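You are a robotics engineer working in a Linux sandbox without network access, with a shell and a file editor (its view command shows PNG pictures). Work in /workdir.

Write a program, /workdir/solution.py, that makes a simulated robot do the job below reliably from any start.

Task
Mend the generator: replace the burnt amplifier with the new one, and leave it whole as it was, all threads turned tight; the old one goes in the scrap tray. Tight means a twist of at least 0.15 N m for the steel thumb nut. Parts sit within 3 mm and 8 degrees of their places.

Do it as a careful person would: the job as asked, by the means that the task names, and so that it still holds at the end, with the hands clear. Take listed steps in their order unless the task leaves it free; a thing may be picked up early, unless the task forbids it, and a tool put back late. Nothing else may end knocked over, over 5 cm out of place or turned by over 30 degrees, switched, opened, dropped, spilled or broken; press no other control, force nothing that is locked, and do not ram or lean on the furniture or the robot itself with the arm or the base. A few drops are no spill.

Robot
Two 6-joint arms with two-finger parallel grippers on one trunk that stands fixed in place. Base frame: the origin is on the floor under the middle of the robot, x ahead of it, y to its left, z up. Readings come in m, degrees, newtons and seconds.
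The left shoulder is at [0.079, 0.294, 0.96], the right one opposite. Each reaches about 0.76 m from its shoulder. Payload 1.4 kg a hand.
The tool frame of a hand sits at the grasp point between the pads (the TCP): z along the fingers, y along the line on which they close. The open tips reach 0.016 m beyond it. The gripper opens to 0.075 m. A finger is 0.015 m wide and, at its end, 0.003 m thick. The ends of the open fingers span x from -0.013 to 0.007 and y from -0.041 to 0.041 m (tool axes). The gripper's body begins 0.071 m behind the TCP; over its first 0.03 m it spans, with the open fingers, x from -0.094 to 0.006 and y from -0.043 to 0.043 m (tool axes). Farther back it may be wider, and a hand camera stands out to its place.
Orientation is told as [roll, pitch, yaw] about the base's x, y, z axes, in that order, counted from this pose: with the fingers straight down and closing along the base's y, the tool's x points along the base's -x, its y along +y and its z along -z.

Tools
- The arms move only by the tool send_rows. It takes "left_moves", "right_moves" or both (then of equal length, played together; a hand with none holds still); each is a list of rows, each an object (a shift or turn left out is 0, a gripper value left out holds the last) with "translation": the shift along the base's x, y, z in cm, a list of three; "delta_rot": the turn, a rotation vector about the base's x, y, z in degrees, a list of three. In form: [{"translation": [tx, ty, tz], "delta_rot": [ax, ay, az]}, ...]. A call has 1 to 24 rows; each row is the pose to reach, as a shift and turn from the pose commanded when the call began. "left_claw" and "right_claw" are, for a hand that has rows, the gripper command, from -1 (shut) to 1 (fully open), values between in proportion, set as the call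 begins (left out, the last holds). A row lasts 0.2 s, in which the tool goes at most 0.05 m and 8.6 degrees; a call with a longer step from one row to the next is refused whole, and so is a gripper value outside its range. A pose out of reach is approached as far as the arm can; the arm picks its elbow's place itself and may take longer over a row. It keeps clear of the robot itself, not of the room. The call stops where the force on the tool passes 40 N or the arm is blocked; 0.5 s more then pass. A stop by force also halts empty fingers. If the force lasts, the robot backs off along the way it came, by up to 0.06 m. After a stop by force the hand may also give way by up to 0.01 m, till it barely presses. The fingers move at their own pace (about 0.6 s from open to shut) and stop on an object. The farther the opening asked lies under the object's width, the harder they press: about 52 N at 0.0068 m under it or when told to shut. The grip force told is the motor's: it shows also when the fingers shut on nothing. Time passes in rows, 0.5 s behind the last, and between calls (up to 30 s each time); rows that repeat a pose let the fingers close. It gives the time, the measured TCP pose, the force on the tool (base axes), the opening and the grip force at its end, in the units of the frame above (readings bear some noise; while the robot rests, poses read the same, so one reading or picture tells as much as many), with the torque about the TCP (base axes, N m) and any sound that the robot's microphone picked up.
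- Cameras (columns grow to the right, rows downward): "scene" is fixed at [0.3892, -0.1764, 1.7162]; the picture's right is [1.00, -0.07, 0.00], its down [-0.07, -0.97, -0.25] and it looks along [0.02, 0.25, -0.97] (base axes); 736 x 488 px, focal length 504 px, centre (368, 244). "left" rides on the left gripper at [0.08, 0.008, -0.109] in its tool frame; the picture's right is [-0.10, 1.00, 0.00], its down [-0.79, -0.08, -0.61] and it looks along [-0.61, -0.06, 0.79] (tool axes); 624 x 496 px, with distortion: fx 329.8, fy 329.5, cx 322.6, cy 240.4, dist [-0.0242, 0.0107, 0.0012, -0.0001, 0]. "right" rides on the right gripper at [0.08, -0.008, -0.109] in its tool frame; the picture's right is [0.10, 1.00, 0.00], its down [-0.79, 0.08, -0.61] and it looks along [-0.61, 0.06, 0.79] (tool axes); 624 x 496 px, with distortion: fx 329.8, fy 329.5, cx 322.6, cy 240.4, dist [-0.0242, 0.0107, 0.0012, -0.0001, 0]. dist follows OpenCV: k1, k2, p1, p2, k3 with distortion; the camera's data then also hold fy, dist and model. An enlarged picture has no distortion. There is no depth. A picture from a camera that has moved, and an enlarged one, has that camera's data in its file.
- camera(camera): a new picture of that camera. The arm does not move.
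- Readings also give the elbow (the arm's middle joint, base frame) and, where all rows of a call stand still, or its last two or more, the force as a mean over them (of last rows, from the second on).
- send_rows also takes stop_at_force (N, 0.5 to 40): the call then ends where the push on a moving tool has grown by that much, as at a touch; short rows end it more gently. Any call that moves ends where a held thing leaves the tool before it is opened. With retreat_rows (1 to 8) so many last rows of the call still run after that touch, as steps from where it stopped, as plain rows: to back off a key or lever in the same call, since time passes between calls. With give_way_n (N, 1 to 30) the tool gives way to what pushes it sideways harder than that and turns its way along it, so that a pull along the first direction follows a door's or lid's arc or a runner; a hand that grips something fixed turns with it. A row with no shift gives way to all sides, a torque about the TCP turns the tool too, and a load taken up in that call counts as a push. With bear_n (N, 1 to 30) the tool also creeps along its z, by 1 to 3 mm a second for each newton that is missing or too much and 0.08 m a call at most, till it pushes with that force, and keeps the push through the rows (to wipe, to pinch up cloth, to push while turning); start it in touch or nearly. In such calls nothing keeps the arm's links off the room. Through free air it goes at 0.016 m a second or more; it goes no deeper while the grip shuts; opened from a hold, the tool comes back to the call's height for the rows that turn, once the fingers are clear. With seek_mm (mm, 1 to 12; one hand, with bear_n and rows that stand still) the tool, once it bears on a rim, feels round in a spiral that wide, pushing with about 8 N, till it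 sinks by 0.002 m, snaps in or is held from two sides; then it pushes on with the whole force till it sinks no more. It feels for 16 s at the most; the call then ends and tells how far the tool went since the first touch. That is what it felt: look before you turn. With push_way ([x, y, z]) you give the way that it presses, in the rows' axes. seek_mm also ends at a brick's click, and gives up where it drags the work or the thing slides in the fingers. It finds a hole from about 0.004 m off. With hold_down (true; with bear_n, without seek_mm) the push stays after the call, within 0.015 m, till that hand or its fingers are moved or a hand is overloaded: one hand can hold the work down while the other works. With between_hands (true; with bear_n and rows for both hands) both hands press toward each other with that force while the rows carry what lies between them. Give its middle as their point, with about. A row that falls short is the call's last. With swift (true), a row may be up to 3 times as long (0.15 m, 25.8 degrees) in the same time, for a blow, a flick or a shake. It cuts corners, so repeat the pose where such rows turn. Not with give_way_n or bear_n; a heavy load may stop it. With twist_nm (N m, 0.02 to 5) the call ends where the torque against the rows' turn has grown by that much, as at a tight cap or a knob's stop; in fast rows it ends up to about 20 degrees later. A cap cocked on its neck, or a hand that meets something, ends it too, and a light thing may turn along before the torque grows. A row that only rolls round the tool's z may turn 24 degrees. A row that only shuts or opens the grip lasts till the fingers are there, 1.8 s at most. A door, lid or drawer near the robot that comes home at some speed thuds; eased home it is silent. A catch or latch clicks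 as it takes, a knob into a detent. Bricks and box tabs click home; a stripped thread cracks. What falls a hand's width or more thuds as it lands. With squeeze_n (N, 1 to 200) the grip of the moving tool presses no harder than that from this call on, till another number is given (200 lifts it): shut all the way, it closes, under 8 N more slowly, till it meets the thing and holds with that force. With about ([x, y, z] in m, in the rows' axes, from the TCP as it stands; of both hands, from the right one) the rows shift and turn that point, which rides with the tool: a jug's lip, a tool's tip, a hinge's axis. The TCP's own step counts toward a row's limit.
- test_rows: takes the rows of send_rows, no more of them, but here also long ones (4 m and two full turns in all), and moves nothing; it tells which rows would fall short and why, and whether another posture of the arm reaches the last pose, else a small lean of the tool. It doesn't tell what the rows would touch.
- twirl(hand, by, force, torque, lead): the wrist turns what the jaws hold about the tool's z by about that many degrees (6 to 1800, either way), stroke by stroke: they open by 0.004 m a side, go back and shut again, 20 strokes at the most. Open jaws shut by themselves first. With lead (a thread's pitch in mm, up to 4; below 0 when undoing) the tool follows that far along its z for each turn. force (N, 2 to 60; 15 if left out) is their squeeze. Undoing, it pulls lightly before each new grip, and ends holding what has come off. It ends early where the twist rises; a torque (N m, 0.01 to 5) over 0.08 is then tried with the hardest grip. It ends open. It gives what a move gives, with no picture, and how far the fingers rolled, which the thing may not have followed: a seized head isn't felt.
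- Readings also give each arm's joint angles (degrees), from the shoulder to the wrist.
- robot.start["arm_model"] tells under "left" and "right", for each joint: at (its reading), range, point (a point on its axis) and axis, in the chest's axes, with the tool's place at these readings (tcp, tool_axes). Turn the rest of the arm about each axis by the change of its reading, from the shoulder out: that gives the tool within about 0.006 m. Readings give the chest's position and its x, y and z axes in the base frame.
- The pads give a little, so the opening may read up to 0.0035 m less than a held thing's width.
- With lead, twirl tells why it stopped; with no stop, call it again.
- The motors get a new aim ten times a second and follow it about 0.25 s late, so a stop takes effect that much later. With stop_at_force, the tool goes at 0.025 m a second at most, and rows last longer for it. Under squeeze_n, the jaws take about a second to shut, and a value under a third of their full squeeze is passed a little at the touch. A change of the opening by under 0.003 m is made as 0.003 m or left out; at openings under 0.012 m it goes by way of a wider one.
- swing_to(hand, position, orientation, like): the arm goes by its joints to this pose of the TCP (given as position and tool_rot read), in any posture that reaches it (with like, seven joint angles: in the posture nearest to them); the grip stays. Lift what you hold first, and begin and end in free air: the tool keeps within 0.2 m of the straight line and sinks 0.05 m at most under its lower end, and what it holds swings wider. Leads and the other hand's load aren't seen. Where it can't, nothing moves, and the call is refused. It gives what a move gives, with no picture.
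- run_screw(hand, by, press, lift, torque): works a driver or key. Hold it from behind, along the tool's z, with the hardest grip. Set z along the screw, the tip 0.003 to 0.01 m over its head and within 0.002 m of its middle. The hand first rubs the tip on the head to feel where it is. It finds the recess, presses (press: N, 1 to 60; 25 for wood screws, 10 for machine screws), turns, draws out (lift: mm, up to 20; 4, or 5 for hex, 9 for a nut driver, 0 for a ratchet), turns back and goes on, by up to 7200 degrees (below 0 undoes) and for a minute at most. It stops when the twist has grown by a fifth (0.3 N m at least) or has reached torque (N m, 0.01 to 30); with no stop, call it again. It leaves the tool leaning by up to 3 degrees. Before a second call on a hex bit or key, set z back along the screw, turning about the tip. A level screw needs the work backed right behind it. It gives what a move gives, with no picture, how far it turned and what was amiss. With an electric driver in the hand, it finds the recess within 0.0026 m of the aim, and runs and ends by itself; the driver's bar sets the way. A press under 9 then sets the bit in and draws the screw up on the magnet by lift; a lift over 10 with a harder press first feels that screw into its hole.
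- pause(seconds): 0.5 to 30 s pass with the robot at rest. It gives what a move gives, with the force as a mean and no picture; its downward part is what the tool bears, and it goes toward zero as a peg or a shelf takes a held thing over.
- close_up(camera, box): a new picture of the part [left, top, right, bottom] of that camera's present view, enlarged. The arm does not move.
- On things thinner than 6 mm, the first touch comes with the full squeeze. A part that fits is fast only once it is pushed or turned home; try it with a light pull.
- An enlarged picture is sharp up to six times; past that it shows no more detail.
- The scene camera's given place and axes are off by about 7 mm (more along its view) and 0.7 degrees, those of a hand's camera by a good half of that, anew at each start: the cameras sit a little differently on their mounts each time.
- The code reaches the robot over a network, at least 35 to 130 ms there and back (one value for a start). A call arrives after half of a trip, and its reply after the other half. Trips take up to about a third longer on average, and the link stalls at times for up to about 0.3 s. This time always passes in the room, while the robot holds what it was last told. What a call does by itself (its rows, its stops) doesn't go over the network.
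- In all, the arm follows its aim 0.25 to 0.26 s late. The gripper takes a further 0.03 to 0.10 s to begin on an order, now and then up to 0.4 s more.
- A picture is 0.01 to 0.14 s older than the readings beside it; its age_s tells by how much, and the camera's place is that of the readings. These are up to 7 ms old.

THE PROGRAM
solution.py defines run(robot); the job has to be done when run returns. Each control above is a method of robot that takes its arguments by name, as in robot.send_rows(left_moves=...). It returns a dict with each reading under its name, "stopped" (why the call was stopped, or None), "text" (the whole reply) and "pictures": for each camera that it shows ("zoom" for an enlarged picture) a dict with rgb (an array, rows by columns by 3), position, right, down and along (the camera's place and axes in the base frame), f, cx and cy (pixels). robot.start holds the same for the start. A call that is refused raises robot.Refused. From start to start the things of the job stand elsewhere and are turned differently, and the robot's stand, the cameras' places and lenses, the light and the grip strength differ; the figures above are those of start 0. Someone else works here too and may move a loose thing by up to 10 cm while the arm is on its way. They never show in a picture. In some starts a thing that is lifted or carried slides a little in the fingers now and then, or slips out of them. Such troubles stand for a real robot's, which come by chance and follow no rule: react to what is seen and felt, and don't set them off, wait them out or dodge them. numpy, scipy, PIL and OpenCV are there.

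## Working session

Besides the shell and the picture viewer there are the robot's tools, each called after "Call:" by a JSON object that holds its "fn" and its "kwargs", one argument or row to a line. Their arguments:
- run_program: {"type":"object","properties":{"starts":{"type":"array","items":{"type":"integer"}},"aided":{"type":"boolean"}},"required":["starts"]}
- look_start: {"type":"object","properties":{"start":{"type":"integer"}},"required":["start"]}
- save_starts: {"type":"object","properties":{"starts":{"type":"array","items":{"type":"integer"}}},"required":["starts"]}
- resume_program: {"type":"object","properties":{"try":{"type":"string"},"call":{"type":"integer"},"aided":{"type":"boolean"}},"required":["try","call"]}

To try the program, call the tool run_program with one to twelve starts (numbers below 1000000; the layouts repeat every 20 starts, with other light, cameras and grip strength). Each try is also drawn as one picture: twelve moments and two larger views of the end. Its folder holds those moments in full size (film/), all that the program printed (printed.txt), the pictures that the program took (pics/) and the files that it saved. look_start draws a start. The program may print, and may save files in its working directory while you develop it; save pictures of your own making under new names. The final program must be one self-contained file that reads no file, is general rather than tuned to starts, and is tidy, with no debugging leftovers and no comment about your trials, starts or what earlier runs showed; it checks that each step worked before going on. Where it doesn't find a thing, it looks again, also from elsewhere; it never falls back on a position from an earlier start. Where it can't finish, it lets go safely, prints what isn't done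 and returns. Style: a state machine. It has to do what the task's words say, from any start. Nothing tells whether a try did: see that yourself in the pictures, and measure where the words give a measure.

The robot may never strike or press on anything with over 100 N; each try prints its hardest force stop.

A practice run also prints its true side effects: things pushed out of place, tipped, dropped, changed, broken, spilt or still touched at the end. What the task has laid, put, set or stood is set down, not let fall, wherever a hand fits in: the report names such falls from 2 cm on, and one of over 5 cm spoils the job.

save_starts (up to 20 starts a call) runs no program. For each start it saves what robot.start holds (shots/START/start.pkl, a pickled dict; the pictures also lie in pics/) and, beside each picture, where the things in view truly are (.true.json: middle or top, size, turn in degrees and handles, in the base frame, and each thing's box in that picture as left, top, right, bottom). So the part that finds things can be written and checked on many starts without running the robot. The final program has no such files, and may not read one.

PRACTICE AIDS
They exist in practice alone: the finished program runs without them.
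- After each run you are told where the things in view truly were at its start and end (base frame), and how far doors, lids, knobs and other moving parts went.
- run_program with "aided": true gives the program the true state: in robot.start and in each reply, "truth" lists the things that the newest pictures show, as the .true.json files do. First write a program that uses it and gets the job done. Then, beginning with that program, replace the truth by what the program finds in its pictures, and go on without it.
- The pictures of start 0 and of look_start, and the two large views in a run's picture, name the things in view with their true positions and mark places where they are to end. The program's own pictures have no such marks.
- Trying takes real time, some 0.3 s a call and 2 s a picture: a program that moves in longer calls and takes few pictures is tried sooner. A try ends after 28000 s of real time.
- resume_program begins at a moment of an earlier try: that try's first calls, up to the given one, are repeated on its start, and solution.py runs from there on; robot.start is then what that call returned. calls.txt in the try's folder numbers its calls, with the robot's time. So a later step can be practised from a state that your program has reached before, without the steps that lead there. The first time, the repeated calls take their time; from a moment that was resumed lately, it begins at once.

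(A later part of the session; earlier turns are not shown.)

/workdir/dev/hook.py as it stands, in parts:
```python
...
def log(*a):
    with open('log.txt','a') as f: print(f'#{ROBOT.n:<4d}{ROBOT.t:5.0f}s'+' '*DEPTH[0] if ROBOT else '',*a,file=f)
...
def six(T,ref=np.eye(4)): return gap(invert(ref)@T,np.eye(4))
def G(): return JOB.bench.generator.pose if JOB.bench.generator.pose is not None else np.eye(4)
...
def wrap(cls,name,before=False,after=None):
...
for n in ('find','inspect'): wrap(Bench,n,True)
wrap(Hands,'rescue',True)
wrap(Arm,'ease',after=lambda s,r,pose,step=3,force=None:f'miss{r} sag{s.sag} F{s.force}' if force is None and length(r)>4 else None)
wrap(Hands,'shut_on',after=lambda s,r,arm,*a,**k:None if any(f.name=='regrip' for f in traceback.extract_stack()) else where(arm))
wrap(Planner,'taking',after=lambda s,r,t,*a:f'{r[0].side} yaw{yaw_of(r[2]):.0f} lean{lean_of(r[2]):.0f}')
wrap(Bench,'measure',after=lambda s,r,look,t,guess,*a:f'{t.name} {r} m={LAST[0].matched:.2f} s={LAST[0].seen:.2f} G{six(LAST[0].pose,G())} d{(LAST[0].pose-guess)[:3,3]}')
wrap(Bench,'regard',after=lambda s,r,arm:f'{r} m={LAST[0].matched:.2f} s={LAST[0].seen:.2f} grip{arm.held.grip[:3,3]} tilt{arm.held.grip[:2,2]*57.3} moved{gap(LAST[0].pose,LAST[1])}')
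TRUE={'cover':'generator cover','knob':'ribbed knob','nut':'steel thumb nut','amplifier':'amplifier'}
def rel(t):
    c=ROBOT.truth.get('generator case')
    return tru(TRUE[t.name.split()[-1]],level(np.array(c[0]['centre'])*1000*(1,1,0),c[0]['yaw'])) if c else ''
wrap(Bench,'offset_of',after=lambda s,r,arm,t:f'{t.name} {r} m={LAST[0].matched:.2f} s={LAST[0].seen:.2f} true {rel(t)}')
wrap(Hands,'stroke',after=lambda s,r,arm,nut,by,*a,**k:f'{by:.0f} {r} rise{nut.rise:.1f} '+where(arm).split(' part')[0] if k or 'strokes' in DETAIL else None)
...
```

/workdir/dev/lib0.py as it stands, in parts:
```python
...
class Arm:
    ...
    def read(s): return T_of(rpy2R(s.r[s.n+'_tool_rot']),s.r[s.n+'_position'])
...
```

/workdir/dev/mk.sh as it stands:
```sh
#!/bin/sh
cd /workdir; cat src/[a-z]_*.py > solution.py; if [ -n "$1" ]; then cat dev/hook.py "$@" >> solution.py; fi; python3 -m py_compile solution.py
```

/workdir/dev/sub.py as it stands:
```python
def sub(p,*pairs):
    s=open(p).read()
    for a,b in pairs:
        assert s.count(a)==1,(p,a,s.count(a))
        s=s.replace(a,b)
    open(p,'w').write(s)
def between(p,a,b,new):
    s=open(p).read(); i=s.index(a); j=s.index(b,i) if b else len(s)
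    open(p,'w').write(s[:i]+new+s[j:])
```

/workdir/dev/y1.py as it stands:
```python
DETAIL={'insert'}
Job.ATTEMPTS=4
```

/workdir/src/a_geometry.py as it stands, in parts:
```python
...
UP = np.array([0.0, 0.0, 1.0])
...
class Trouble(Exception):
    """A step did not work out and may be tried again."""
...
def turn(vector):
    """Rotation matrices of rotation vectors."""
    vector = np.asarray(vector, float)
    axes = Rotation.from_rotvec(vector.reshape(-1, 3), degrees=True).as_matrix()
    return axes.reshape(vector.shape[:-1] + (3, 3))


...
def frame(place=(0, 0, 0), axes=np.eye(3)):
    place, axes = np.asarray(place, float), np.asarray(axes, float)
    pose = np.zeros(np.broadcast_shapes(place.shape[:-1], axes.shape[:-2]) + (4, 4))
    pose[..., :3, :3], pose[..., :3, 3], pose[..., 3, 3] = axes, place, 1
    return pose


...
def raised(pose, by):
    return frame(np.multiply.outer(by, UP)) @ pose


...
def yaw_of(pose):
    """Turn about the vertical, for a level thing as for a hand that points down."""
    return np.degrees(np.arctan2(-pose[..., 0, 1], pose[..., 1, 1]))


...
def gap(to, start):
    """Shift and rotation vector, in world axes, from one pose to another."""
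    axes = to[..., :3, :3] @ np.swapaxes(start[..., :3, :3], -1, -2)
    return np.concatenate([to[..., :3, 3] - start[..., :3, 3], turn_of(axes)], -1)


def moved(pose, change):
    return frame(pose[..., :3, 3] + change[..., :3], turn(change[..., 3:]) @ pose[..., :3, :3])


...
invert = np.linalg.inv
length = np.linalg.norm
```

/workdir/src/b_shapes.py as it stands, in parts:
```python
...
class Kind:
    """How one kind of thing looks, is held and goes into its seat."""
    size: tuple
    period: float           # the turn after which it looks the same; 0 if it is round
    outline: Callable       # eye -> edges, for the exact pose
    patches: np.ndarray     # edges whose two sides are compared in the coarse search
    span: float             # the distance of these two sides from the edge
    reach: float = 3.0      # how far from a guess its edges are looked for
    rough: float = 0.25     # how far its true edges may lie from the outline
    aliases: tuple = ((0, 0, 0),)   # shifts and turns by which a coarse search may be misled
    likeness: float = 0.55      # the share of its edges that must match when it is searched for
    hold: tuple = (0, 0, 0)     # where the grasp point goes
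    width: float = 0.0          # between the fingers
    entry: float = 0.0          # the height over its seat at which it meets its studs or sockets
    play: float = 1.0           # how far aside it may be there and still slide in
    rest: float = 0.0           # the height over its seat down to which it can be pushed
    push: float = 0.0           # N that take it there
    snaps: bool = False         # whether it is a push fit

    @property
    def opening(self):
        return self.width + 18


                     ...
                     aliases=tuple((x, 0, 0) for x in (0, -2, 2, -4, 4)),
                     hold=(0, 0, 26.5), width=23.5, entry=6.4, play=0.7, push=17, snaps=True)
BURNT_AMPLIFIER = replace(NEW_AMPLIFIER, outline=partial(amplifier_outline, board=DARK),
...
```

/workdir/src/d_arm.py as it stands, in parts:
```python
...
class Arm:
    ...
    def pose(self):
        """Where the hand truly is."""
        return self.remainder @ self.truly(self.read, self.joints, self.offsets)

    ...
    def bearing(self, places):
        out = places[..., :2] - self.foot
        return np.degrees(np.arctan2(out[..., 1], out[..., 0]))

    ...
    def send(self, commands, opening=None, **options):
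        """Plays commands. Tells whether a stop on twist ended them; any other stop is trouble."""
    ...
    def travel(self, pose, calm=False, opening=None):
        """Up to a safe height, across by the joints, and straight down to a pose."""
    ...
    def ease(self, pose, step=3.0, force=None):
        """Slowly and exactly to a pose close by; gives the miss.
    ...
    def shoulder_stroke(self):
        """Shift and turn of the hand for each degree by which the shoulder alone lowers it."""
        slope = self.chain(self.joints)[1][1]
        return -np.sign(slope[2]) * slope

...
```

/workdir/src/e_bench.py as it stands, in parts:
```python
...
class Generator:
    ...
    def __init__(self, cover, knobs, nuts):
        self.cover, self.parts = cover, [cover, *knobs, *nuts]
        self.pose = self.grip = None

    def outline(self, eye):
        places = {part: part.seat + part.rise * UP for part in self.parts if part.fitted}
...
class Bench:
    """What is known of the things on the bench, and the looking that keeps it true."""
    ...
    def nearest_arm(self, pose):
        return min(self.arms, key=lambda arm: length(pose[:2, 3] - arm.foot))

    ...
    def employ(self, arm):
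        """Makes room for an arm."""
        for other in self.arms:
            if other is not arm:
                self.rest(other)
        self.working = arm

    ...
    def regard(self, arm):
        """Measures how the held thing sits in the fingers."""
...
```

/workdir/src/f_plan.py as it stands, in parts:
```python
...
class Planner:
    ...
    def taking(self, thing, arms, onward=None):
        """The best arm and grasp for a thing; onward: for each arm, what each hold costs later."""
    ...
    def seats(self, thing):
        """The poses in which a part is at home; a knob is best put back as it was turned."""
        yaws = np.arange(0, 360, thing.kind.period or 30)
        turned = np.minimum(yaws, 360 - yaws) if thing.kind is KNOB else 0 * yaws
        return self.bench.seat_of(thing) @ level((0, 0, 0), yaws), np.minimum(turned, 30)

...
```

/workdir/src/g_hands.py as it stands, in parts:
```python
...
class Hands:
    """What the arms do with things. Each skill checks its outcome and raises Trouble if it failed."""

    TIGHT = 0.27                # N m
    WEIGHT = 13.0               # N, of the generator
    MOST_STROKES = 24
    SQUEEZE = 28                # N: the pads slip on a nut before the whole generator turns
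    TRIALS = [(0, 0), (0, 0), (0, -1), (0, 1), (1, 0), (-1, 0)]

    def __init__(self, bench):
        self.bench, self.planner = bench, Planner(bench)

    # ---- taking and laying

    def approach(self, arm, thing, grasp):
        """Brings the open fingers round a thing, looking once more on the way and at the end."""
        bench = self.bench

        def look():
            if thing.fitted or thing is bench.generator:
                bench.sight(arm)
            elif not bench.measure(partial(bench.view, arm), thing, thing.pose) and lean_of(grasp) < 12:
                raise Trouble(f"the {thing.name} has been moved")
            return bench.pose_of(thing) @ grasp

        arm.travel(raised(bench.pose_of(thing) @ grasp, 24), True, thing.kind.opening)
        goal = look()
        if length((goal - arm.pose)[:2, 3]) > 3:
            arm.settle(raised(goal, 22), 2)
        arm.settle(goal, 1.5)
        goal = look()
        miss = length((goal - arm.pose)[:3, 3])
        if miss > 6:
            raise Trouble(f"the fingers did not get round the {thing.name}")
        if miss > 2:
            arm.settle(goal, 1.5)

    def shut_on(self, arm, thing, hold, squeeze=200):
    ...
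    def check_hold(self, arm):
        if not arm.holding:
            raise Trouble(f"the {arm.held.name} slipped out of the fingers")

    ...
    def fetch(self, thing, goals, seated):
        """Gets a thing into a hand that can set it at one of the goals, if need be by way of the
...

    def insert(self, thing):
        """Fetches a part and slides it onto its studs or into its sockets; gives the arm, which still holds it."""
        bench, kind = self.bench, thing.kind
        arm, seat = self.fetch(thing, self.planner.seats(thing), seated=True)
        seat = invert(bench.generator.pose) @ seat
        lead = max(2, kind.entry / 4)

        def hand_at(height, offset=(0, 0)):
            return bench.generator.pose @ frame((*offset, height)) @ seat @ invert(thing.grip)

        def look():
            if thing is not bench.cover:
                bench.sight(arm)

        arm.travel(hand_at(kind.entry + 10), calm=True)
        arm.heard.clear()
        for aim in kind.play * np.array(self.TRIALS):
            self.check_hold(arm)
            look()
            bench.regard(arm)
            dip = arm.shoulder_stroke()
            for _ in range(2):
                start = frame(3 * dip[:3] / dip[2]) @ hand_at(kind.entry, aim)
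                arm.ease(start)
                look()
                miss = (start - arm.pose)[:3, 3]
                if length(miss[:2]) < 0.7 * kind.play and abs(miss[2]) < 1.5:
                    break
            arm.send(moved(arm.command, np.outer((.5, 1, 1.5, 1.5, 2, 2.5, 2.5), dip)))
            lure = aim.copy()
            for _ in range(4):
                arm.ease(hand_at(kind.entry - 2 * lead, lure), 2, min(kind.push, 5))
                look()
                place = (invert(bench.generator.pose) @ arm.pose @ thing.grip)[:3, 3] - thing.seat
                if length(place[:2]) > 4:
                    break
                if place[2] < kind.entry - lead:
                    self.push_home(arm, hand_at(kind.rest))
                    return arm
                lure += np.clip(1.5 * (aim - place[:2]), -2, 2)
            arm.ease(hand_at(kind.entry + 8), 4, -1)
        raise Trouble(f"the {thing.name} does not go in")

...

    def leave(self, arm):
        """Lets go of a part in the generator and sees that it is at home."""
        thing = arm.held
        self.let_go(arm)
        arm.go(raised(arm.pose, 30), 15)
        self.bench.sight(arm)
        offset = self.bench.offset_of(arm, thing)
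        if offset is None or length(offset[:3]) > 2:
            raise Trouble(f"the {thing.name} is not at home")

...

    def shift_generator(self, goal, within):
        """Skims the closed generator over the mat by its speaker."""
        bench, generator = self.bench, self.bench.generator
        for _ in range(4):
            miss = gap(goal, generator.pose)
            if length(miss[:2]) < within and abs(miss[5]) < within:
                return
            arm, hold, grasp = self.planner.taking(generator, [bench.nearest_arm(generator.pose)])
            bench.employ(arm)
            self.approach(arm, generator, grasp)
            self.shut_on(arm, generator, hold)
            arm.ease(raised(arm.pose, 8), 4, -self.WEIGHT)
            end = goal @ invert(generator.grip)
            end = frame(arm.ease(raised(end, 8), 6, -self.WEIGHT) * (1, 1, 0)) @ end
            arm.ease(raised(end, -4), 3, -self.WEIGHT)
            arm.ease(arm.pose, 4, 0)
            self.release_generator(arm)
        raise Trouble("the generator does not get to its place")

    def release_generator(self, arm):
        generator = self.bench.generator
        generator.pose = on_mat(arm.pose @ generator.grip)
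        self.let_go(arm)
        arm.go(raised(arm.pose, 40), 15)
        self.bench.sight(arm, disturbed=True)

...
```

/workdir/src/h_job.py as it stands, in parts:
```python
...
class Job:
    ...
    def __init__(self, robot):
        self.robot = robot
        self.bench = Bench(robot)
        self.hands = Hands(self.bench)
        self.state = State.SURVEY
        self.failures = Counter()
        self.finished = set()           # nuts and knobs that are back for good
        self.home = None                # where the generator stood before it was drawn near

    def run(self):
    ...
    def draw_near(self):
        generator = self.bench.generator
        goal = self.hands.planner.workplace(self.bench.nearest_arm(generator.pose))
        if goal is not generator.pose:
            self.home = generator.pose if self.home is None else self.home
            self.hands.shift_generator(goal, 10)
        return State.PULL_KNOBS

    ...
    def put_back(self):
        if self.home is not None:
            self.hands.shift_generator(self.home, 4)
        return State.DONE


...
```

```bash
cd /workdir && cat > /tmp/e.py <<'E'
exec(open('dev/sub.py').read())
sub('src/b_shapes.py',
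('''    rest: float = 0.0 ''','''    lead: float = 3.0           # how much deeper than that a light push takes it if it has found them
    rest: float = 0.0 '''),
('entry=6.4, play=0.7, push=17','entry=6.4, play=0.8, lead=0.6, push=17'))
sub('src/g_hands.py',
('''    TRIALS = [(0, 0), (0, 0), (0, -1), (0, 1), (1, 0), (-1, 0)]
''','''    TRIALS = [(0, 0), (0, 0), (0, -1), (0, 1), (0, 0), (1, 0), (-1, 0), (0, 0)]     # aims, in units of the play
    SLIDE = 0.7                 # a part that the soft arm presses down slides outwards by about this
'''),
('''        goal = look()
        if length((goal - arm.pose)[:2, 3]) > 3:
''','''        goal = look()
        if length((goal - arm.pose)[:2, 3]) > 20:
            raise Trouble(f"the {thing.name} has been moved")
        if length((goal - arm.pose)[:2, 3]) > 3:
'''))
between('src/g_hands.py','    def insert(self','    def leave(self','''    def insert(self, thing):
        """Fetches a part and slides it onto its studs or into its sockets; gives the arm, which still holds it."""
        bench, kind = self.bench, thing.kind
        arm, seat = self.fetch(thing, self.planner.seats(thing), seated=True)
        seat = invert(bench.generator.pose) @ seat

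        def hand_at(height, offset=(0, 0)):
            return bench.generator.pose @ frame((*offset, height)) @ seat @ invert(thing.grip)

        def part_at(hand):
            return (invert(bench.generator.pose) @ hand @ thing.grip)[:3, 3] - thing.seat

        def look():
            if thing is not bench.cover:
                bench.sight(arm)

        def line_up(aim, dip):
            """Hovers where the dip takes the part to the aim; gives where it will land."""
            for _ in range(4):
                arm.ease(moved(hand_at(kind.entry, aim), 3.5 * dip / dip[2]))
                look()
                now, later = part_at(arm.pose), part_at(moved(arm.pose, dip))
                landing = (now + (now[2] - kind.entry) / (now[2] - later[2]) * (later - now))[:2]
                if length(landing - aim) < 0.7 * kind.play and 0.5 < now[2] - kind.entry < 7:
                    break
            return landing

        arm.travel(hand_at(kind.entry + 10), calm=True)
        outwards = arm.bearing(arm.pose[:3, 3]) - yaw_of(bench.generator.pose)
        slide = self.SLIDE * turn(outwards * UP)[:2, 0]
        for trial, spot in enumerate(kind.play * np.array(self.TRIALS)):
            self.check_hold(arm)
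            look()
            bench.regard(arm)
            dip = arm.shoulder_stroke()
            landing = line_up(spot - slide, dip)
            arm.heard.clear()
            arm.send(moved(arm.command, np.outer((.5, 1, 1.5, 1.5, 2, 2.5, 2.5), dip)))
            arm.ease(hand_at(kind.entry - kind.lead - 3, spot), 2, min(kind.push, 5))
            self.check_hold(arm)
            look()
            place = part_at(arm.pose)
            sunk = kind.entry - place[2] + 0.1 * trial > kind.lead
            if sunk and length(place[:2]) < 4 and self.push_home(arm, hand_at(kind.rest)):
                return arm
            slide += np.clip(place[:2] - landing - slide, -2, 2) / 2
            arm.ease(hand_at(kind.entry + 8), 4, -1)
        raise Trouble(f"the {thing.name} does not go in")

    def push_home(self, arm, goal):
        """Pushes the held part down, a push fit harder and harder; tells whether it went home."""
        thing = arm.held
        thing.fitted, thing.rise = True, thing.kind.rest
        for more in (0, 6, 12):
            arm.ease(goal, 4, thing.kind.push + more)
            self.check_hold(arm)
            if "snap" in arm.heard or not thing.kind.snaps:
                break
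        else:
            thing.fitted = False
        arm.ease(arm.pose, 8, 0)
        return thing.fitted

''')
between('src/g_hands.py','    def shift_generator(self','    def release_generator(self','''    def shift_generator(self, goal):
        """Skims the closed generator over the mat by its speaker; what it falls short by is added to the next aim."""
        bench, generator, aim = self.bench, self.bench.generator, goal
        for within in (8, 8, 12, 16, 20):
            miss = gap(goal, generator.pose)
            if length(miss[:2]) < within and abs(miss[5]) < within / 2:
                return
            arm, hold, grasp = self.planner.taking(generator, [bench.nearest_arm(generator.pose)])
            bench.employ(arm)
            self.approach(arm, generator, grasp)
            self.shut_on(arm, generator, hold)
            if generator.home is None:
                generator.home = generator.pose
            arm.ease(raised(arm.pose, 8), 4, -self.WEIGHT)
            end = aim @ invert(generator.grip)
            end = frame(arm.ease(raised(end, 8), 6, -self.WEIGHT) * (1, 1, 0)) @ end
            arm.ease(raised(end, -4), 3, -self.WEIGHT)
            arm.ease(arm.pose, 4, 0)
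            self.check_hold(arm)
            self.release_generator(arm)
            aim = moved(aim, np.clip(gap(goal, generator.pose), -10, 10))
        raise Trouble("the generator does not get to its place")

''')
sub('src/e_bench.py',('''        self.pose = self.grip = None
''','''        self.pose = self.grip = None
        self.home = None        # where it stood before it was drawn near
'''))
sub('src/h_job.py',
('''        self.home = None                # where the generator stood before it was drawn near
''',''),
('''            self.home = generator.pose if self.home is None else self.home
            self.hands.shift_generator(goal, 10)
''','''            self.hands.shift_generator(goal)
'''),
('''        if self.home is not None:
            self.hands.shift_generator(self.home, 4)
''','''        if self.bench.generator.home is not None:
            self.hands.shift_generator(self.bench.generator.home)
'''))
sub('dev/hook.py',('''wrap(Hands,'rescue',True)
''','''wrap(Hands,'rescue',True)
def part_place(arm): t=arm.held; return (invert(G())@arm.pose@t.grip)[:3,3]-t.seat
wrap(Hands,'push_home',after=lambda s,r,arm,*a:f'{r} {part_place(arm)}')
_sight=Bench.sight
def sight(self,arm,*a,**k):
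    g=self.generator.pose; p=_sight(self,arm,*a,**k); f=sys._getframe(2)
    if self.generator.pose is not g: log('generator moved',six(self.generator.pose,g)[[0,1,5]])
    if f.f_code.co_name=='insert' and 'landing' in f.f_locals and arm.held is not None and part_place(arm)[2]<arm.held.kind.entry+1.5: log('trial',f.f_locals['trial'],'land',f.f_locals['landing'],'rest',part_place(arm))
    return p
Bench.sight=sight
'''))
E
python3 /tmp/e.py; echo 'Job.ATTEMPTS=4' > dev/y1.py; dev/mk.sh dev/y1.py; grep -h "sight . surprise" runs/029*/log.txt | awk '{gsub(/[\[\]]/," "); if ($6*$6+$7*$7>100) print}' | cut -c1-80 | head -20
```

```text
#12     20s sight r surprise  -11.7  10.2  -2.4  -1.7   1.2  -4.9  
#19     36s sight l surprise  -11.2  11.8   0.7   0.2  -4.2  -0.5  
#23     34s sight r surprise    3.5 -21.1 -10.4   0.6  -2.4   0.1  
#13     23s sight l surprise   8.7 10.7  1.1  1.6  2.2 -0.5  
#12     24s sight l surprise  -7.2 14.   0.1 -0.6  1.1  6.6  
#12     21s sight r surprise   -1.  -12.3  -0.    1.7   0.3  -4.6  
#19     37s sight l surprise    6.4 -12.7   0.7  -0.5   1.3  -0.1  
#13     22s sight r surprise  -11.9   9.5  -3.1  -0.1   0.6  -0.9  
#21     39s sight l surprise  -13.3  12.6   1.3   1.4  -3.1  -0.4  
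#5       6s sight r surprise  -18.3  -4.5  -1.3  -1.1  -0.2   1.1  
#12     22s sight l surprise  -19.    3.   -0.1   3.   -1.3  -1.3  
#131   129s sight l surprise   -2.9 -15.   -2.9   4.2   1.5  -0.2  
#138   146s sight r surprise   -2.2 -32.9  -0.7  -1.2   1.4   2.3  
```

Call:
{"fn": "run_program", "kwargs": {
  "starts": [42,46,50,51,52,53,54,55,56,57,58,59],
  "aided": true
}}

```text
start 42: the program ran to its end; ended at 971 s after 460 calls; force stops 0; side effects: none; picture: runs/033_start42/film.png
truly, at the start (base frame, m): generator cover middle [0.336, 0.088, 0.79], turned -45.0 degrees; amplifier middle [0.431, -0.111, 0.756], turned 12.0 degrees; steel thumb nut middle [0.315, 0.149, 0.792], turned -45.0 degrees; steel thumb nut middle [0.397, 0.067, 0.792], turned -45.0 degrees; ribbed knob middle [0.295, 0.09, 0.794], turned -45.0 degrees; ribbed knob middle [0.337, 0.047, 0.794], turned -45.0 degrees; scrap tray top [0.488, 0.024, 0.75], turned 19.0 degrees; generator leaflet middle [0.487, 0.379, 0.873], turned -43.0 degrees; generator case middle [0.336, 0.088, 0.771], turned -45.0 degrees; repair work board middle [0.35, 0.103, 0.747], turned -45.0 degrees; scrap tray middle [0.488, 0.024, 0.758], turned -161.0 degrees; folded club t-shirt middle [0.161, 0.567, 0.771], turned -44.0 degrees; folded club t-shirt middle [0.164, 0.576, 0.75], turned -46.0 degrees
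truly, at the end (base frame, m): generator cover middle [0.337, 0.087, 0.79], turned -47.0 degrees; steel thumb nut middle [0.317, 0.149, 0.792], turned -2.0 degrees; steel thumb nut middle [0.396, 0.064, 0.792], turned -10.0 degrees; ribbed knob middle [0.295, 0.09, 0.794], turned -44.0 degrees; ribbed knob middle [0.336, 0.046, 0.794], turned -45.0 degrees; burnt amplifier middle [0.488, 0.025, 0.76], turned 79.0 degrees; scrap tray top [0.488, 0.024, 0.75], turned 19.0 degrees; folded club t-shirt middle [0.161, 0.567, 0.771], turned -44.0 degrees; folded club t-shirt middle [0.164, 0.576, 0.75], turned -46.0 degrees; generator leaflet middle [0.487, 0.379, 0.873], turned -43.0 degrees; repair work board middle [0.35, 0.103, 0.747], turned -45.0 degrees; generator case middle [0.336, 0.087, 0.771], turned -47.0 degrees
Trouble in 'turn the nuts on tight': the left nut has been moved.
The generator is mended.

start 46: the program ran to its end; ended at 1095 s after 502 calls; force stops 0; side effects: none; picture: runs/033_start46/film.png
truly, at the start (base frame, m): generator cover middle [0.477, 0.018, 0.79], turned -45.0 degrees; amplifier middle [0.474, -0.141, 0.756], turned -130.0 degrees; steel thumb nut middle [0.456, 0.078, 0.792], turned -45.0 degrees; steel thumb nut middle [0.538, -0.004, 0.792], turned -45.0 degrees; ribbed knob middle [0.436, 0.019, 0.794], turned -45.0 degrees; ribbed knob middle [0.479, -0.023, 0.794], turned -45.0 degrees; scrap tray top [0.615, -0.181, 0.75], turned -94.0 degrees; generator case middle [0.477, 0.018, 0.771], turned -45.0 degrees; repair work board middle [0.491, 0.032, 0.747], turned -45.0 degrees; scrap tray middle [0.615, -0.181, 0.758], turned 86.0 degrees; generator leaflet middle [0.614, 0.296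, 0.873], turned -44.0 degrees
truly, at the end (base frame, m): generator cover middle [0.482, 0.022, 0.79], turned -45.0 degrees; steel thumb nut middle [0.46, 0.083, 0.792], turned 13.0 degrees; steel thumb nut middle [0.542, 0.001, 0.792], turned -56.0 degrees; ribbed knob middle [0.44, 0.023, 0.794], turned -44.0 degrees; ribbed knob middle [0.483, -0.019, 0.794], turned -45.0 degrees; burnt amplifier middle [0.603, -0.179, 0.76], turned 178.0 degrees; scrap tray top [0.615, -0.181, 0.75], turned -94.0 degrees; folded club t-shirt middle [0.302, 0.496, 0.771], turned -44.0 degrees; folded club t-shirt middle [0.305, 0.506, 0.75], turned -46.0 degrees
The generator is mended.

start 50: the program ran to its end; ended at 475 s after 232 calls; force stops 0; side effects: none; picture: runs/033_start50/film.png
truly, at the start (base frame, m): generator cover middle [0.407, 0.018, 0.79], turned -45.0 degrees; amplifier middle [0.537, 0.067, 0.756], turned 171.0 degrees; steel thumb nut middle [0.385, 0.078, 0.792], turned -45.0 degrees; steel thumb nut middle [0.467, -0.004, 0.792], turned -45.0 degrees; ribbed knob middle [0.366, 0.019, 0.794], turned -45.0 degrees; ribbed knob middle [0.408, -0.023, 0.794], turned -45.0 degrees; scrap tray top [0.615, -0.134, 0.75], turned 135.0 degrees; generator case middle [0.407, 0.018, 0.771], turned -45.0 degrees; repair work board middle [0.421, 0.032, 0.747], turned -45.0 degrees; scrap tray middle [0.615, -0.134, 0.758], turned -45.0 degrees
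truly, at the end (base frame, m): generator cover middle [0.382, 0.148, 0.779], turned -28.0 degrees; amplifier middle [0.537, 0.067, 0.756], turned 171.0 degrees; steel thumb nut middle [0.471, 0.165, 0.753], turned 46.0 degrees; steel thumb nut middle [0.403, -0.085, 0.753], turned -109.0 degrees; ribbed knob middle [0.326, -0.041, 0.754], turned -44.0 degrees; burnt amplifier middle [0.391, 0.053, 0.769], turned -44.0 degrees; scrap tray top [0.615, -0.134, 0.75], turned 135.0 degrees; folded club t-shirt middle [0.232, 0.496, 0.771], turned -44.0 degrees; folded club t-shirt middle [0.235, 0.506, 0.75], turned -46.0 degrees
Trouble in 'lift off the cover': the left arm stopped: stopped in row 8 (left hand): the held thing left the tool; the commanded pose is now the measured one.
Trouble in 'lift off the cover': no hand can get at the cover.
Trouble in 'lift off the cover': the cover has been moved.
Trouble in 'lift off the cover': the cover has been moved.
Not done: lift off the cover; lay the burnt amplifier in the scrap tray; plug in the new amplifier; put the cover on; turn the nuts on tight; push the knobs on; put the generator back in its place.

start 51: the program ran to its end; ended at 1078 s after 533 calls; force stops 0; side effects: none; picture: runs/033_start51/film.png
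truly, at the start (base frame, m): generator cover middle [0.477, 0.159, 0.79], turned -45.0 degrees; amplifier middle [0.45, 0.311, 0.756], turned -21.0 degrees; steel thumb nut middle [0.456, 0.22, 0.792], turned -45.0 degrees; steel thumb nut middle [0.538, 0.138, 0.792], turned -45.0 degrees; ribbed knob middle [0.436, 0.161, 0.794], turned -45.0 degrees; ribbed knob middle [0.479, 0.118, 0.794], turned -45.0 degrees; scrap tray top [0.662, 0.045, 0.75], turned 46.0 degrees; generator case middle [0.477, 0.159, 0.771], turned -45.0 degrees; repair work board middle [0.491, 0.173, 0.747], turned -45.0 degrees; folded club t-shirt middle [0.302, 0.638, 0.771], turned -44.0 degrees
truly, at the end (base frame, m): generator cover middle [0.485, 0.164, 0.79], turned -45.0 degrees; steel thumb nut middle [0.463, 0.226, 0.792], turned 20.0 degrees; steel thumb nut middle [0.546, 0.144, 0.792], turned -36.0 degrees; ribbed knob middle [0.444, 0.166, 0.794], turned -45.0 degrees; ribbed knob middle [0.486, 0.124, 0.794], turned -43.0 degrees; burnt amplifier middle [0.652, 0.051, 0.76], turned -13.0 degrees; scrap tray top [0.662, 0.045, 0.75], turned 46.0 degrees; folded club t-shirt middle [0.302, 0.638, 0.771], turned -44.0 degrees; folded club t-shirt middle [0.305, 0.647, 0.75], turned -46.0 degrees
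The generator is mended.

start 52: the program ran to its end; ended at 1059 s after 518 calls; force stops 0; side effects: none; picture: runs/033_start52/film.png
truly, at the start (base frame, m): generator cover middle [0.407, 0.088, 0.79], turned -45.0 degrees; amplifier middle [0.547, 0.011, 0.756], turned -57.0 degrees; steel thumb nut middle [0.385, 0.149, 0.792], turned -45.0 degrees; steel thumb nut middle [0.467, 0.067, 0.792], turned -45.0 degrees; ribbed knob middle [0.366, 0.09, 0.794], turned -45.0 degrees; ribbed knob middle [0.408, 0.047, 0.794], turned -45.0 degrees; scrap tray top [0.566, -0.117, 0.75], turned 25.0 degrees; generator case middle [0.407, 0.088, 0.771], turned -45.0 degrees; repair work board middle [0.421, 0.103, 0.747], turned -45.0 degrees; generator leaflet middle [0.619, 0.343, 0.873], turned -51.0 degrees; scrap tray middle [0.566, -0.117, 0.758], turned -155.0 degrees; folded club t-shirt middle [0.232, 0.567, 0.771], turned -44.0 degrees; folded club t-shirt middle [0.235, 0.576, 0.75], turned -46.0 degrees
truly, at the end (base frame, m): generator cover middle [0.405, 0.087, 0.79], turned -47.0 degrees; steel thumb nut middle [0.386, 0.149, 0.792], turned -22.0 degrees; steel thumb nut middle [0.465, 0.064, 0.792], turned -30.0 degrees; ribbed knob middle [0.364, 0.09, 0.794], turned -44.0 degrees; ribbed knob middle [0.405, 0.046, 0.794], turned -45.0 degrees; burnt amplifier middle [0.565, -0.122, 0.76], turned -95.0 degrees; scrap tray top [0.566, -0.117, 0.75], turned 25.0 degrees; folded club t-shirt middle [0.232, 0.567, 0.771], turned -44.0 degrees; folded club t-shirt middle [0.235, 0.576, 0.75], turned -46.0 degrees; generator leaflet middle [0.619, 0.343, 0.873], turned -51.0 degrees
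Trouble in 'plug in the new amplifier': the fingers missed the new amplifier.
The generator is mended.

start 53: the program ran to its end; ended at 1101 s after 520 calls; force stops 0; side effects: none; picture: runs/033_start53/film.png
truly, at the start (base frame, m): generator cover middle [0.442, 0.124, 0.79], turned -45.0 degrees; amplifier middle [0.313, 0.11, 0.756], turned 93.0 degrees; steel thumb nut middle [0.421, 0.185, 0.792], turned -45.0 degrees; steel thumb nut middle [0.503, 0.103, 0.792], turned -45.0 degrees; ribbed knob middle [0.401, 0.125, 0.794], turned -45.0 degrees; ribbed knob middle [0.443, 0.083, 0.794], turned -45.0 degrees; scrap tray top [0.651, -0.028, 0.75], turned 135.0 degrees; generator case middle [0.442, 0.124, 0.771], turned -45.0 degrees; repair work board middle [0.456, 0.138, 0.747], turned -45.0 degrees; generator leaflet middle [0.659, 0.345, 0.873], turned -41.0 degrees; folded club t-shirt middle [0.267, 0.602, 0.771], turned -44.0 degrees; folded club t-shirt middle [0.27, 0.612, 0.75], turned -46.0 degrees
truly, at the end (base frame, m): generator cover middle [0.441, 0.127, 0.79], turned -46.0 degrees; steel thumb nut middle [0.42, 0.188, 0.792], turned 86.0 degrees; steel thumb nut middle [0.501, 0.105, 0.792], turned -33.0 degrees; ribbed knob middle [0.4, 0.129, 0.794], turned -45.0 degrees; ribbed knob middle [0.441, 0.086, 0.794], turned -47.0 degrees; burnt amplifier middle [0.635, -0.012, 0.76], turned -45.0 degrees; scrap tray top [0.65, -0.028, 0.75], turned 135.0 degrees; folded club t-shirt middle [0.267, 0.602, 0.771], turned -44.0 degrees; folded club t-shirt middle [0.27, 0.612, 0.75], turned -46.0 degrees
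The generator is mended.

start 54: the program ran to its end; ended at 979 s after 458 calls; force stops 0; side effects: none; picture: runs/033_start54/film.png
truly, at the start (base frame, m): generator cover middle [0.301, 0.124, 0.79], turned -45.0 degrees; amplifier middle [0.43, -0.061, 0.756], turned 115.0 degrees; steel thumb nut middle [0.279, 0.185, 0.792], turned -45.0 degrees; steel thumb nut middle [0.361, 0.103, 0.792], turned -45.0 degrees; ribbed knob middle [0.26, 0.125, 0.794], turned -45.0 degrees; ribbed knob middle [0.302, 0.083, 0.794], turned -45.0 degrees; scrap tray top [0.472, 0.087, 0.75], turned 61.0 degrees; generator case middle [0.301, 0.124, 0.771], turned -45.0 degrees; repair work board middle [0.315, 0.138, 0.747], turned -45.0 degrees; scrap tray middle [0.472, 0.087, 0.758], turned -119.0 degrees; generator leaflet middle [0.553, 0.35, 0.873], turned -56.0 degrees; folded club t-shirt middle [0.125, 0.602, 0.771], turned -44.0 degrees
truly, at the end (base frame, m): generator cover middle [0.3, 0.123, 0.79], turned -47.0 degrees; steel thumb nut middle [0.281, 0.184, 0.792], turned 145.0 degrees; steel thumb nut middle [0.36, 0.1, 0.792], turned -29.0 degrees; ribbed knob middle [0.259, 0.125, 0.794], turned -44.0 degrees; ribbed knob middle [0.3, 0.082, 0.794], turned -45.0 degrees; burnt amplifier middle [0.472, 0.086, 0.76], turned 61.0 degrees; scrap tray top [0.472, 0.087, 0.75], turned 62.0 degrees; folded club t-shirt middle [0.125, 0.602, 0.771], turned -44.0 degrees; generator leaflet middle [0.553, 0.35, 0.873], turned -56.0 degrees; repair work board middle [0.315, 0.138, 0.747], turned -45.0 degrees; generator case middle [0.3, 0.123, 0.771], turned -47.0 degrees
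The generator is mended.

start 55: the program ran to its end; ended at 1130 s after 525 calls; force stops 0; side effects: none; picture: runs/033_start55/film.png
truly, at the start (base frame, m): generator cover middle [0.407, 0.088, 0.79], turned -45.0 degrees; amplifier middle [0.543, 0.113, 0.756], turned 109.0 degrees; steel thumb nut middle [0.385, 0.149, 0.792], turned -45.0 degrees; steel thumb nut middle [0.467, 0.067, 0.792], turned -45.0 degrees; ribbed knob middle [0.366, 0.09, 0.794], turned -45.0 degrees; ribbed knob middle [0.408, 0.047, 0.794], turned -45.0 degrees; scrap tray top [0.615, -0.064, 0.75], turned 135.0 degrees; generator case middle [0.407, 0.088, 0.771], turned -45.0 degrees; repair work board middle [0.421, 0.103, 0.747], turned -45.0 degrees; generator leaflet middle [0.652, 0.261, 0.873], turned -46.0 degrees; scrap tray middle [0.615, -0.064, 0.758], turned -45.0 degrees
truly, at the end (base frame, m): generator cover middle [0.413, 0.088, 0.79], turned -45.0 degrees; steel thumb nut middle [0.39, 0.148, 0.792], turned -18.0 degrees; steel thumb nut middle [0.473, 0.067, 0.792], turned -55.0 degrees; ribbed knob middle [0.371, 0.089, 0.794], turned -43.0 degrees; ribbed knob middle [0.414, 0.047, 0.794], turned -46.0 degrees; burnt amplifier middle [0.605, -0.066, 0.76], turned -164.0 degrees; scrap tray top [0.615, -0.064, 0.75], turned 135.0 degrees; folded club t-shirt middle [0.232, 0.567, 0.771], turned -44.0 degrees; folded club t-shirt middle [0.235, 0.576, 0.75], turned -46.0 degrees; repair work board middle [0.421, 0.103, 0.747], turned -45.0 degrees; generator case middle [0.412, 0.088, 0.771], turned -45.0 degrees
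The generator is mended.

start 56: the program ran to its end; ended at 1197 s after 552 calls; force stops 0; side effects: none; picture: runs/033_start56/film.png
truly, at the start (base frame, m): generator cover middle [0.477, 0.018, 0.79], turned -45.0 degrees; amplifier middle [0.431, 0.157, 0.756], turned -30.0 degrees; steel thumb nut middle [0.456, 0.078, 0.792], turned -45.0 degrees; steel thumb nut middle [0.538, -0.004, 0.792], turned -45.0 degrees; ribbed knob middle [0.436, 0.019, 0.794], turned -45.0 degrees; ribbed knob middle [0.479, -0.023, 0.794], turned -45.0 degrees; scrap tray top [0.635, -0.041, 0.75], turned -4.0 degrees; generator case middle [0.477, 0.018, 0.771], turned -45.0 degrees; repair work board middle [0.491, 0.032, 0.747], turned -45.0 degrees; folded club t-shirt middle [0.302, 0.496, 0.771], turned -44.0 degrees; generator leaflet middle [0.668, 0.26, 0.873], turned -44.0 degrees; scrap tray middle [0.635, -0.041, 0.758], turned 176.0 degrees; folded club t-shirt middle [0.305, 0.506, 0.75], turned -46.0 degrees
truly, at the end (base frame, m): generator cover middle [0.485, 0.019, 0.79], turned -44.0 degrees; steel thumb nut middle [0.463, 0.081, 0.792], turned -20.0 degrees; steel thumb nut middle [0.546, 0.0, 0.792], turned 104.0 degrees; ribbed knob middle [0.444, 0.021, 0.794], turned -44.0 degrees; ribbed knob middle [0.487, -0.021, 0.794], turned -39.0 degrees; burnt amplifier middle [0.623, -0.045, 0.76], turned -152.0 degrees; scrap tray top [0.635, -0.041, 0.75], turned -4.0 degrees; folded club t-shirt middle [0.302, 0.496, 0.771], turned -44.0 degrees; folded club t-shirt middle [0.305, 0.506, 0.75], turned -46.0 degrees
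Trouble in 'undo the nuts': the left arm stopped: stopped in row 8 (left hand): the held thing left the tool; the commanded pose is now the measured one.
The generator is mended.

start 57: the program ran to its end; ended at 1036 s after 499 calls; force stops 0; side effects: none; picture: runs/033_start57/film.png
truly, at the start (base frame, m): generator cover middle [0.301, 0.124, 0.79], turned -45.0 degrees; amplifier middle [0.351, 0.216, 0.756], turned -50.0 degrees; steel thumb nut middle [0.279, 0.185, 0.792], turned -45.0 degrees; steel thumb nut middle [0.361, 0.103, 0.792], turned -45.0 degrees; ribbed knob middle [0.26, 0.125, 0.794], turned -45.0 degrees; ribbed knob middle [0.302, 0.083, 0.794], turned -45.0 degrees; scrap tray top [0.337, -0.087, 0.75], turned 119.0 degrees; scrap tray middle [0.337, -0.087, 0.758], turned -61.0 degrees; generator case middle [0.301, 0.124, 0.771], turned -45.0 degrees; generator leaflet middle [0.483, 0.409, 0.873], turned -50.0 degrees; repair work board middle [0.315, 0.138, 0.747], turned -45.0 degrees; folded club t-shirt middle [0.125, 0.602, 0.771], turned -44.0 degrees
truly, at the end (base frame, m): generator cover middle [0.301, 0.124, 0.79], turned -45.0 degrees; steel thumb nut middle [0.28, 0.185, 0.792], turned -134.0 degrees; steel thumb nut middle [0.362, 0.103, 0.792], turned -19.0 degrees; ribbed knob middle [0.26, 0.126, 0.794], turned -45.0 degrees; ribbed knob middle [0.302, 0.083, 0.794], turned -45.0 degrees; burnt amplifier middle [0.333, -0.085, 0.76], turned 120.0 degrees; scrap tray top [0.337, -0.087, 0.75], turned 119.0 degrees; folded club t-shirt middle [0.125, 0.602, 0.771], turned -44.0 degrees; folded club t-shirt middle [0.128, 0.612, 0.75], turned -46.0 degrees; generator leaflet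 middle [0.483, 0.409, 0.873], turned -50.0 degrees; repair work board middle [0.315, 0.138, 0.747], turned -45.0 degrees; generator case middle [0.301, 0.124, 0.771], turned -45.0 degrees; scrap tray middle [0.337, -0.087, 0.758], turned -61.0 degrees
The generator is mended.

start 58: the program ran to its end; ended at 1019 s after 478 calls; force stops 0; side effects: none; picture: runs/033_start58/film.png
truly, at the start (base frame, m): generator cover middle [0.407, 0.088, 0.79], turned -45.0 degrees; amplifier middle [0.506, 0.14, 0.756], turned -153.0 degrees; steel thumb nut middle [0.385, 0.149, 0.792], turned -45.0 degrees; steel thumb nut middle [0.467, 0.067, 0.792], turned -45.0 degrees; ribbed knob middle [0.366, 0.09, 0.794], turned -45.0 degrees; ribbed knob middle [0.408, 0.047, 0.794], turned -45.0 degrees; scrap tray top [0.615, -0.064, 0.75], turned 135.0 degrees; generator case middle [0.407, 0.088, 0.771], turned -45.0 degrees; repair work board middle [0.421, 0.103, 0.747], turned -45.0 degrees; generator leaflet middle [0.661, 0.303, 0.873], turned -48.0 degrees; scrap tray middle [0.615, -0.064, 0.758], turned -45.0 degrees; folded club t-shirt middle [0.232, 0.567, 0.771], turned -44.0 degrees
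truly, at the end (base frame, m): generator cover middle [0.406, 0.088, 0.79], turned -45.0 degrees; steel thumb nut middle [0.385, 0.149, 0.792], turned -37.0 degrees; steel thumb nut middle [0.467, 0.067, 0.792], turned -54.0 degrees; ribbed knob middle [0.365, 0.09, 0.794], turned -45.0 degrees; ribbed knob middle [0.407, 0.047, 0.794], turned -46.0 degrees; burnt amplifier middle [0.602, -0.067, 0.76], turned -165.0 degrees; scrap tray top [0.615, -0.064, 0.75], turned 135.0 degrees; folded club t-shirt middle [0.232, 0.567, 0.771], turned -44.0 degrees; folded club t-shirt middle [0.235, 0.576, 0.75], turned -46.0 degrees
The generator is mended.

start 59: the program ran to its end; ended at 1092 s after 537 calls; force stops 0; side effects: none; picture: runs/033_start59/film.png
truly, at the start (base frame, m): generator cover middle [0.407, 0.088, 0.79], turned -45.0 degrees; amplifier middle [0.266, 0.081, 0.756], turned 150.0 degrees; steel thumb nut middle [0.385, 0.149, 0.792], turned -45.0 degrees; steel thumb nut middle [0.467, 0.067, 0.792], turned -45.0 degrees; ribbed knob middle [0.366, 0.09, 0.794], turned -45.0 degrees; ribbed knob middle [0.408, 0.047, 0.794], turned -45.0 degrees; scrap tray top [0.615, -0.064, 0.75], turned 135.0 degrees; generator case middle [0.407, 0.088, 0.771], turned -45.0 degrees; repair work board middle [0.421, 0.103, 0.747], turned -45.0 degrees; generator leaflet middle [0.626, 0.329, 0.873], turned -54.0 degrees; scrap tray middle [0.615, -0.064, 0.758], turned -45.0 degrees; folded club t-shirt middle [0.232, 0.567, 0.771], turned -44.0 degrees
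truly, at the end (base frame, m): generator cover middle [0.412, 0.09, 0.79], turned -47.0 degrees; steel thumb nut middle [0.392, 0.152, 0.792], turned -20.0 degrees; steel thumb nut middle [0.472, 0.067, 0.792], turned -30.0 degrees; ribbed knob middle [0.371, 0.093, 0.794], turned -43.0 degrees; ribbed knob middle [0.412, 0.049, 0.794], turned -45.0 degrees; burnt amplifier middle [0.613, -0.066, 0.76], turned -165.0 degrees; scrap tray top [0.615, -0.064, 0.75], turned 135.0 degrees; folded club t-shirt middle [0.232, 0.567, 0.771], turned -44.0 degrees; generator leaflet middle [0.626, 0.329, 0.873], turned -54.0 degrees
The generator is mended.
```

```bash
cd /workdir; cp -r src old/src_033; awk '/LIFT_COVER/{f=1} f' runs/033_start50/log.txt | cut -c1-190 | head -70; for s in 42 46 51 52 53 54 55 56 57 58 59; do echo -n "$s: "; grep -E "insert |trial |push_home" runs/033_start$s/log.txt | awk '/insert/{printf " | %s:", $NF} /trial/{printf "t"} /push_home: True/{printf "P"} /push_home: False/{printf "X"}'; echo; done
```

```text
#174   411s ===== LIFT_COVER
#174   411s take cover
#174   411s  taking: left yaw-0 lean0
#174   411s  taking: left yaw-0 lean0
#181   426s  shut_on: hand[-0.2 13.  57.6] y0 l0 F[-0.3  0.8  0.1] Mz0.00 op46.7 part[-0.4 -0.   0.3] tilt[0.1 0.1] y0.1
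#181   426s  pull_out L
#182   430s lay L G[-150   71    0]y60l0
#183   432s  !! stopped in row 8 (left hand): the held thing left the tool; the commanded pose is now the measured one
#183   432s PRINT Trouble in 'lift off the cover': the left arm stopped: stopped in row 8 (left hand): the held thing left the tool; the commanded pose is now the measured one.
#183   432s ===== LIFT_COVER
#184   433s free cover fallen True fitted False G[-86  55   0]y35l0
#185   433s TRUTH cover [([-61, 81, 33], 19, 30)]
#185   433s rescue cover
#185   433s  inspect L cover
#188   435s   measure: cover False m=0.52 s=1.00 G[-64.8  66.3  -4.2   0.1   1.   18.9] d[-1.3 -2.9 -4.2]
#189   435s   measure: cover False m=0.45 s=0.60 G[-147.8   38.    -3.2   -0.5    0.  -161.2] d[ 1.3 -7.  -3.2]
#190   435s   measure: cover False m=0.32 s=0.87 G[  0.2  32.5   6.2  -5.2  -5.3 131.9] d[ 4.8 -2.4 -6.6]
#191   435s   measure: cover False m=0.16 s=1.00 G[-56.6   3.3 -15.5  -1.   -0.1  90.8] d[ 14.5  -6.  -28.3]
#192   435s   measure: cover False m=0.17 s=0.94 G[ -78.1   47.2   44.7   -2.6    1.2 -135.1] d[-14.3   9.1  31.9]
#193   435s   measure: cover False m=0.45 s=0.91 G[-25.1 -31.8  40.9  -1.3   4.8  88.5] d[-7.5 17.9 28.1]
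#194   435s   measure: cover False m=0.22 s=0.75 G[ 55.5  27.6  13.4  -0.7  -1.5 -89.3] d[5.7 0.3 0.6]
#197   440s   measure: cover True m=0.59 s=1.00 G[-47.8  94.1 -51.3  -2.7  -0.3  19.1] d[ 28.   -9.  -51.3]
#197   440s  take cover
#197   440s PRINT Trouble in 'lift off the cover': no hand can get at the cover.
#197   440s ===== LIFT_COVER
#198   440s TRUTH cover [([-61, 81, 33], 19, 30)]
#198   440s rescue cover
#198   440s  inspect L cover
#201   443s   measure: cover False m=0.53 s=1.00 G[-42.7  78.9  -8.1 -21.3  11.4  22.6] d[ 17.8 -10.9  -8.1]
#202   443s   measure: cover False m=0.47 s=0.92 G[ 7.5 -5.  -8.   0.2  0.1  0.3] d[  7.  -14.7 -20.8]
#203   443s   measure: cover False m=0.28 s=0.96 G[-30.9  54.   15.7   1.8  -3.3 127.6] d[0.3 2.2 2.9]
#204   443s   measure: cover False m=0.11 s=0.74 G[-64.7  -2.1  11.2   0.2   0.2 131.6] d[ 2.2  1.3 -1.6]
#205   443s   measure: cover False m=0.13 s=0.75 G[ 72.3   2.8   8.7  -0.2  -0.8 161.1] d[-0.3  0.5 -4.1]
#206   443s   measure: cover False m=0.14 s=0.93 G[ 37.2  42.3  -7.3  -1.3   4.5 -92.8] d[  2.  -12.5 -20.1]
#209   448s   measure: cover True m=0.99 s=0.79 G[-72.8  71.4  26.1 -28.8  -4.5  19. ] d[-7.  -7.4 26.1]
#209   448s  take cover
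#209   448s   taking: left yaw45 lean0
#209   448s   inspect L cover
#212   451s    measure: cover False m=0.45 s=1.00 G[-68.5  64.8   2.6   2.5  -4.5  20.4] d[-6.5 -1.6  2.6]
#213   451s    measure: cover False m=0.52 s=0.52 G[-146.7   38.     1.3   -0.5    0.9 -161.3] d[ 1.5 -4.4  1.3]
#214   451s    measure: cover False m=0.33 s=0.89 G[ -0.3  32.    5.6  -0.9  -4.1 131.2] d[ 4.7 -4.4 -7.2]
#215   451s    measure: cover False m=0.20 s=1.00 G[-67.6  -2.9   0.8   4.8  -6.9 110.7] d[  3.4  -3.6 -12. ]
#216   451s    measure: cover False m=0.10 s=0.86 G[ -5.2 -47.1   3.2  -0.3   0.6  52. ] d[ 0.8 -5.7 -9.6]
#217   451s    measure: cover False m=0.49 s=1.00 G[ -69.6   61.1   25.1   -6.8   -8.1 -159.9] d[ 0.9 10.9 12.3]
#220   456s    measure: cover True m=1.00 s=1.00 G[-73.3  70.4  26.4 -29.   -4.8  18.7] d[-8.7 -8.3 26.4]
#220   456s   taking: left yaw45 lean0
#222   460s   measure: cover False m=0.19 s=0.79 G[-75.   73.4  20.9   0.   -0.   14.6] d[ 0.9  3.3 -5.4]
#222   460s PRINT Trouble in 'lift off the cover': the cover has been moved.
#222   460s ===== LIFT_COVER
#223   460s TRUTH cover [([-61, 81, 33], 19, 30)]
#223   460s rescue cover
#223   460s  inspect L cover
#226   463s   measure: cover True m=0.57 s=1.00 G[-68.1  65.   -0.1   0.7   0.9  18.8] d[-5.  -1.3 -0.1]
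#226   463s  take cover
#226   463s   taking: left yaw60 lean0
#226   463s   inspect L cover
#229   465s    measure: cover True m=0.57 s=1.00 G[-68.6  65.5  -3.8  -0.3   0.9  18.8] d[-4.6 -0.9 -3.8]
#229   465s   taking: left yaw60 lean0
#231   471s   measure: cover False m=0.28 s=0.78 G[-75.6  65.    1.6   0.2   0.1  15.7] d[-5.3  4.7  5.4]
#231   471s PRINT Trouble in 'lift off the cover': the cover has been moved.
#232   475s PRINT Not done: lift off the cover; lay the burnt amplifier in the scrap tray; plug in the new amplifier; put the cover on; turn the nuts on tight; push the knobs on; put the gen
#232   475s ===== END
42:  | amplifier:tP | cover:P | nut: | nut:tP | nut:tP | knob:ttP | knob:tP
46:  | amplifier:tP | cover:P | nut:tP | nut:tP | knob:tP | knob:tP
51:  | amplifier:tP | cover:P | nut:tP | nut:tP | knob:ttttP | knob:ttP
52:  | amplifier: | amplifier:tP | cover:P | nut:tP | nut:tP | knob:ttP | knob:tP
53:  | amplifier:tP | cover:P | nut:tP | nut:tP | knob:tP | knob:tP
54:  | amplifier:tP | cover:P | nut:tP | nut:tP | knob:tP | knob:tP
55:  | amplifier:ttP | cover:P | nut:tP | nut:tP | knob:tP | knob:tP
56:  | amplifier:tP | cover:P | nut:tP | nut:tP | knob:tP | knob:ttP
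57:  | amplifier:tP | cover:P | nut:tP | nut:tP | knob:tP | knob:ttP
58:  | amplifier:tP | cover:P | nut:tP | nut:tP | knob:tP | knob:tP
59:  | amplifier:tP | cover:P | nut:ttP | nut:tP | knob:tP | knob:tttP
```

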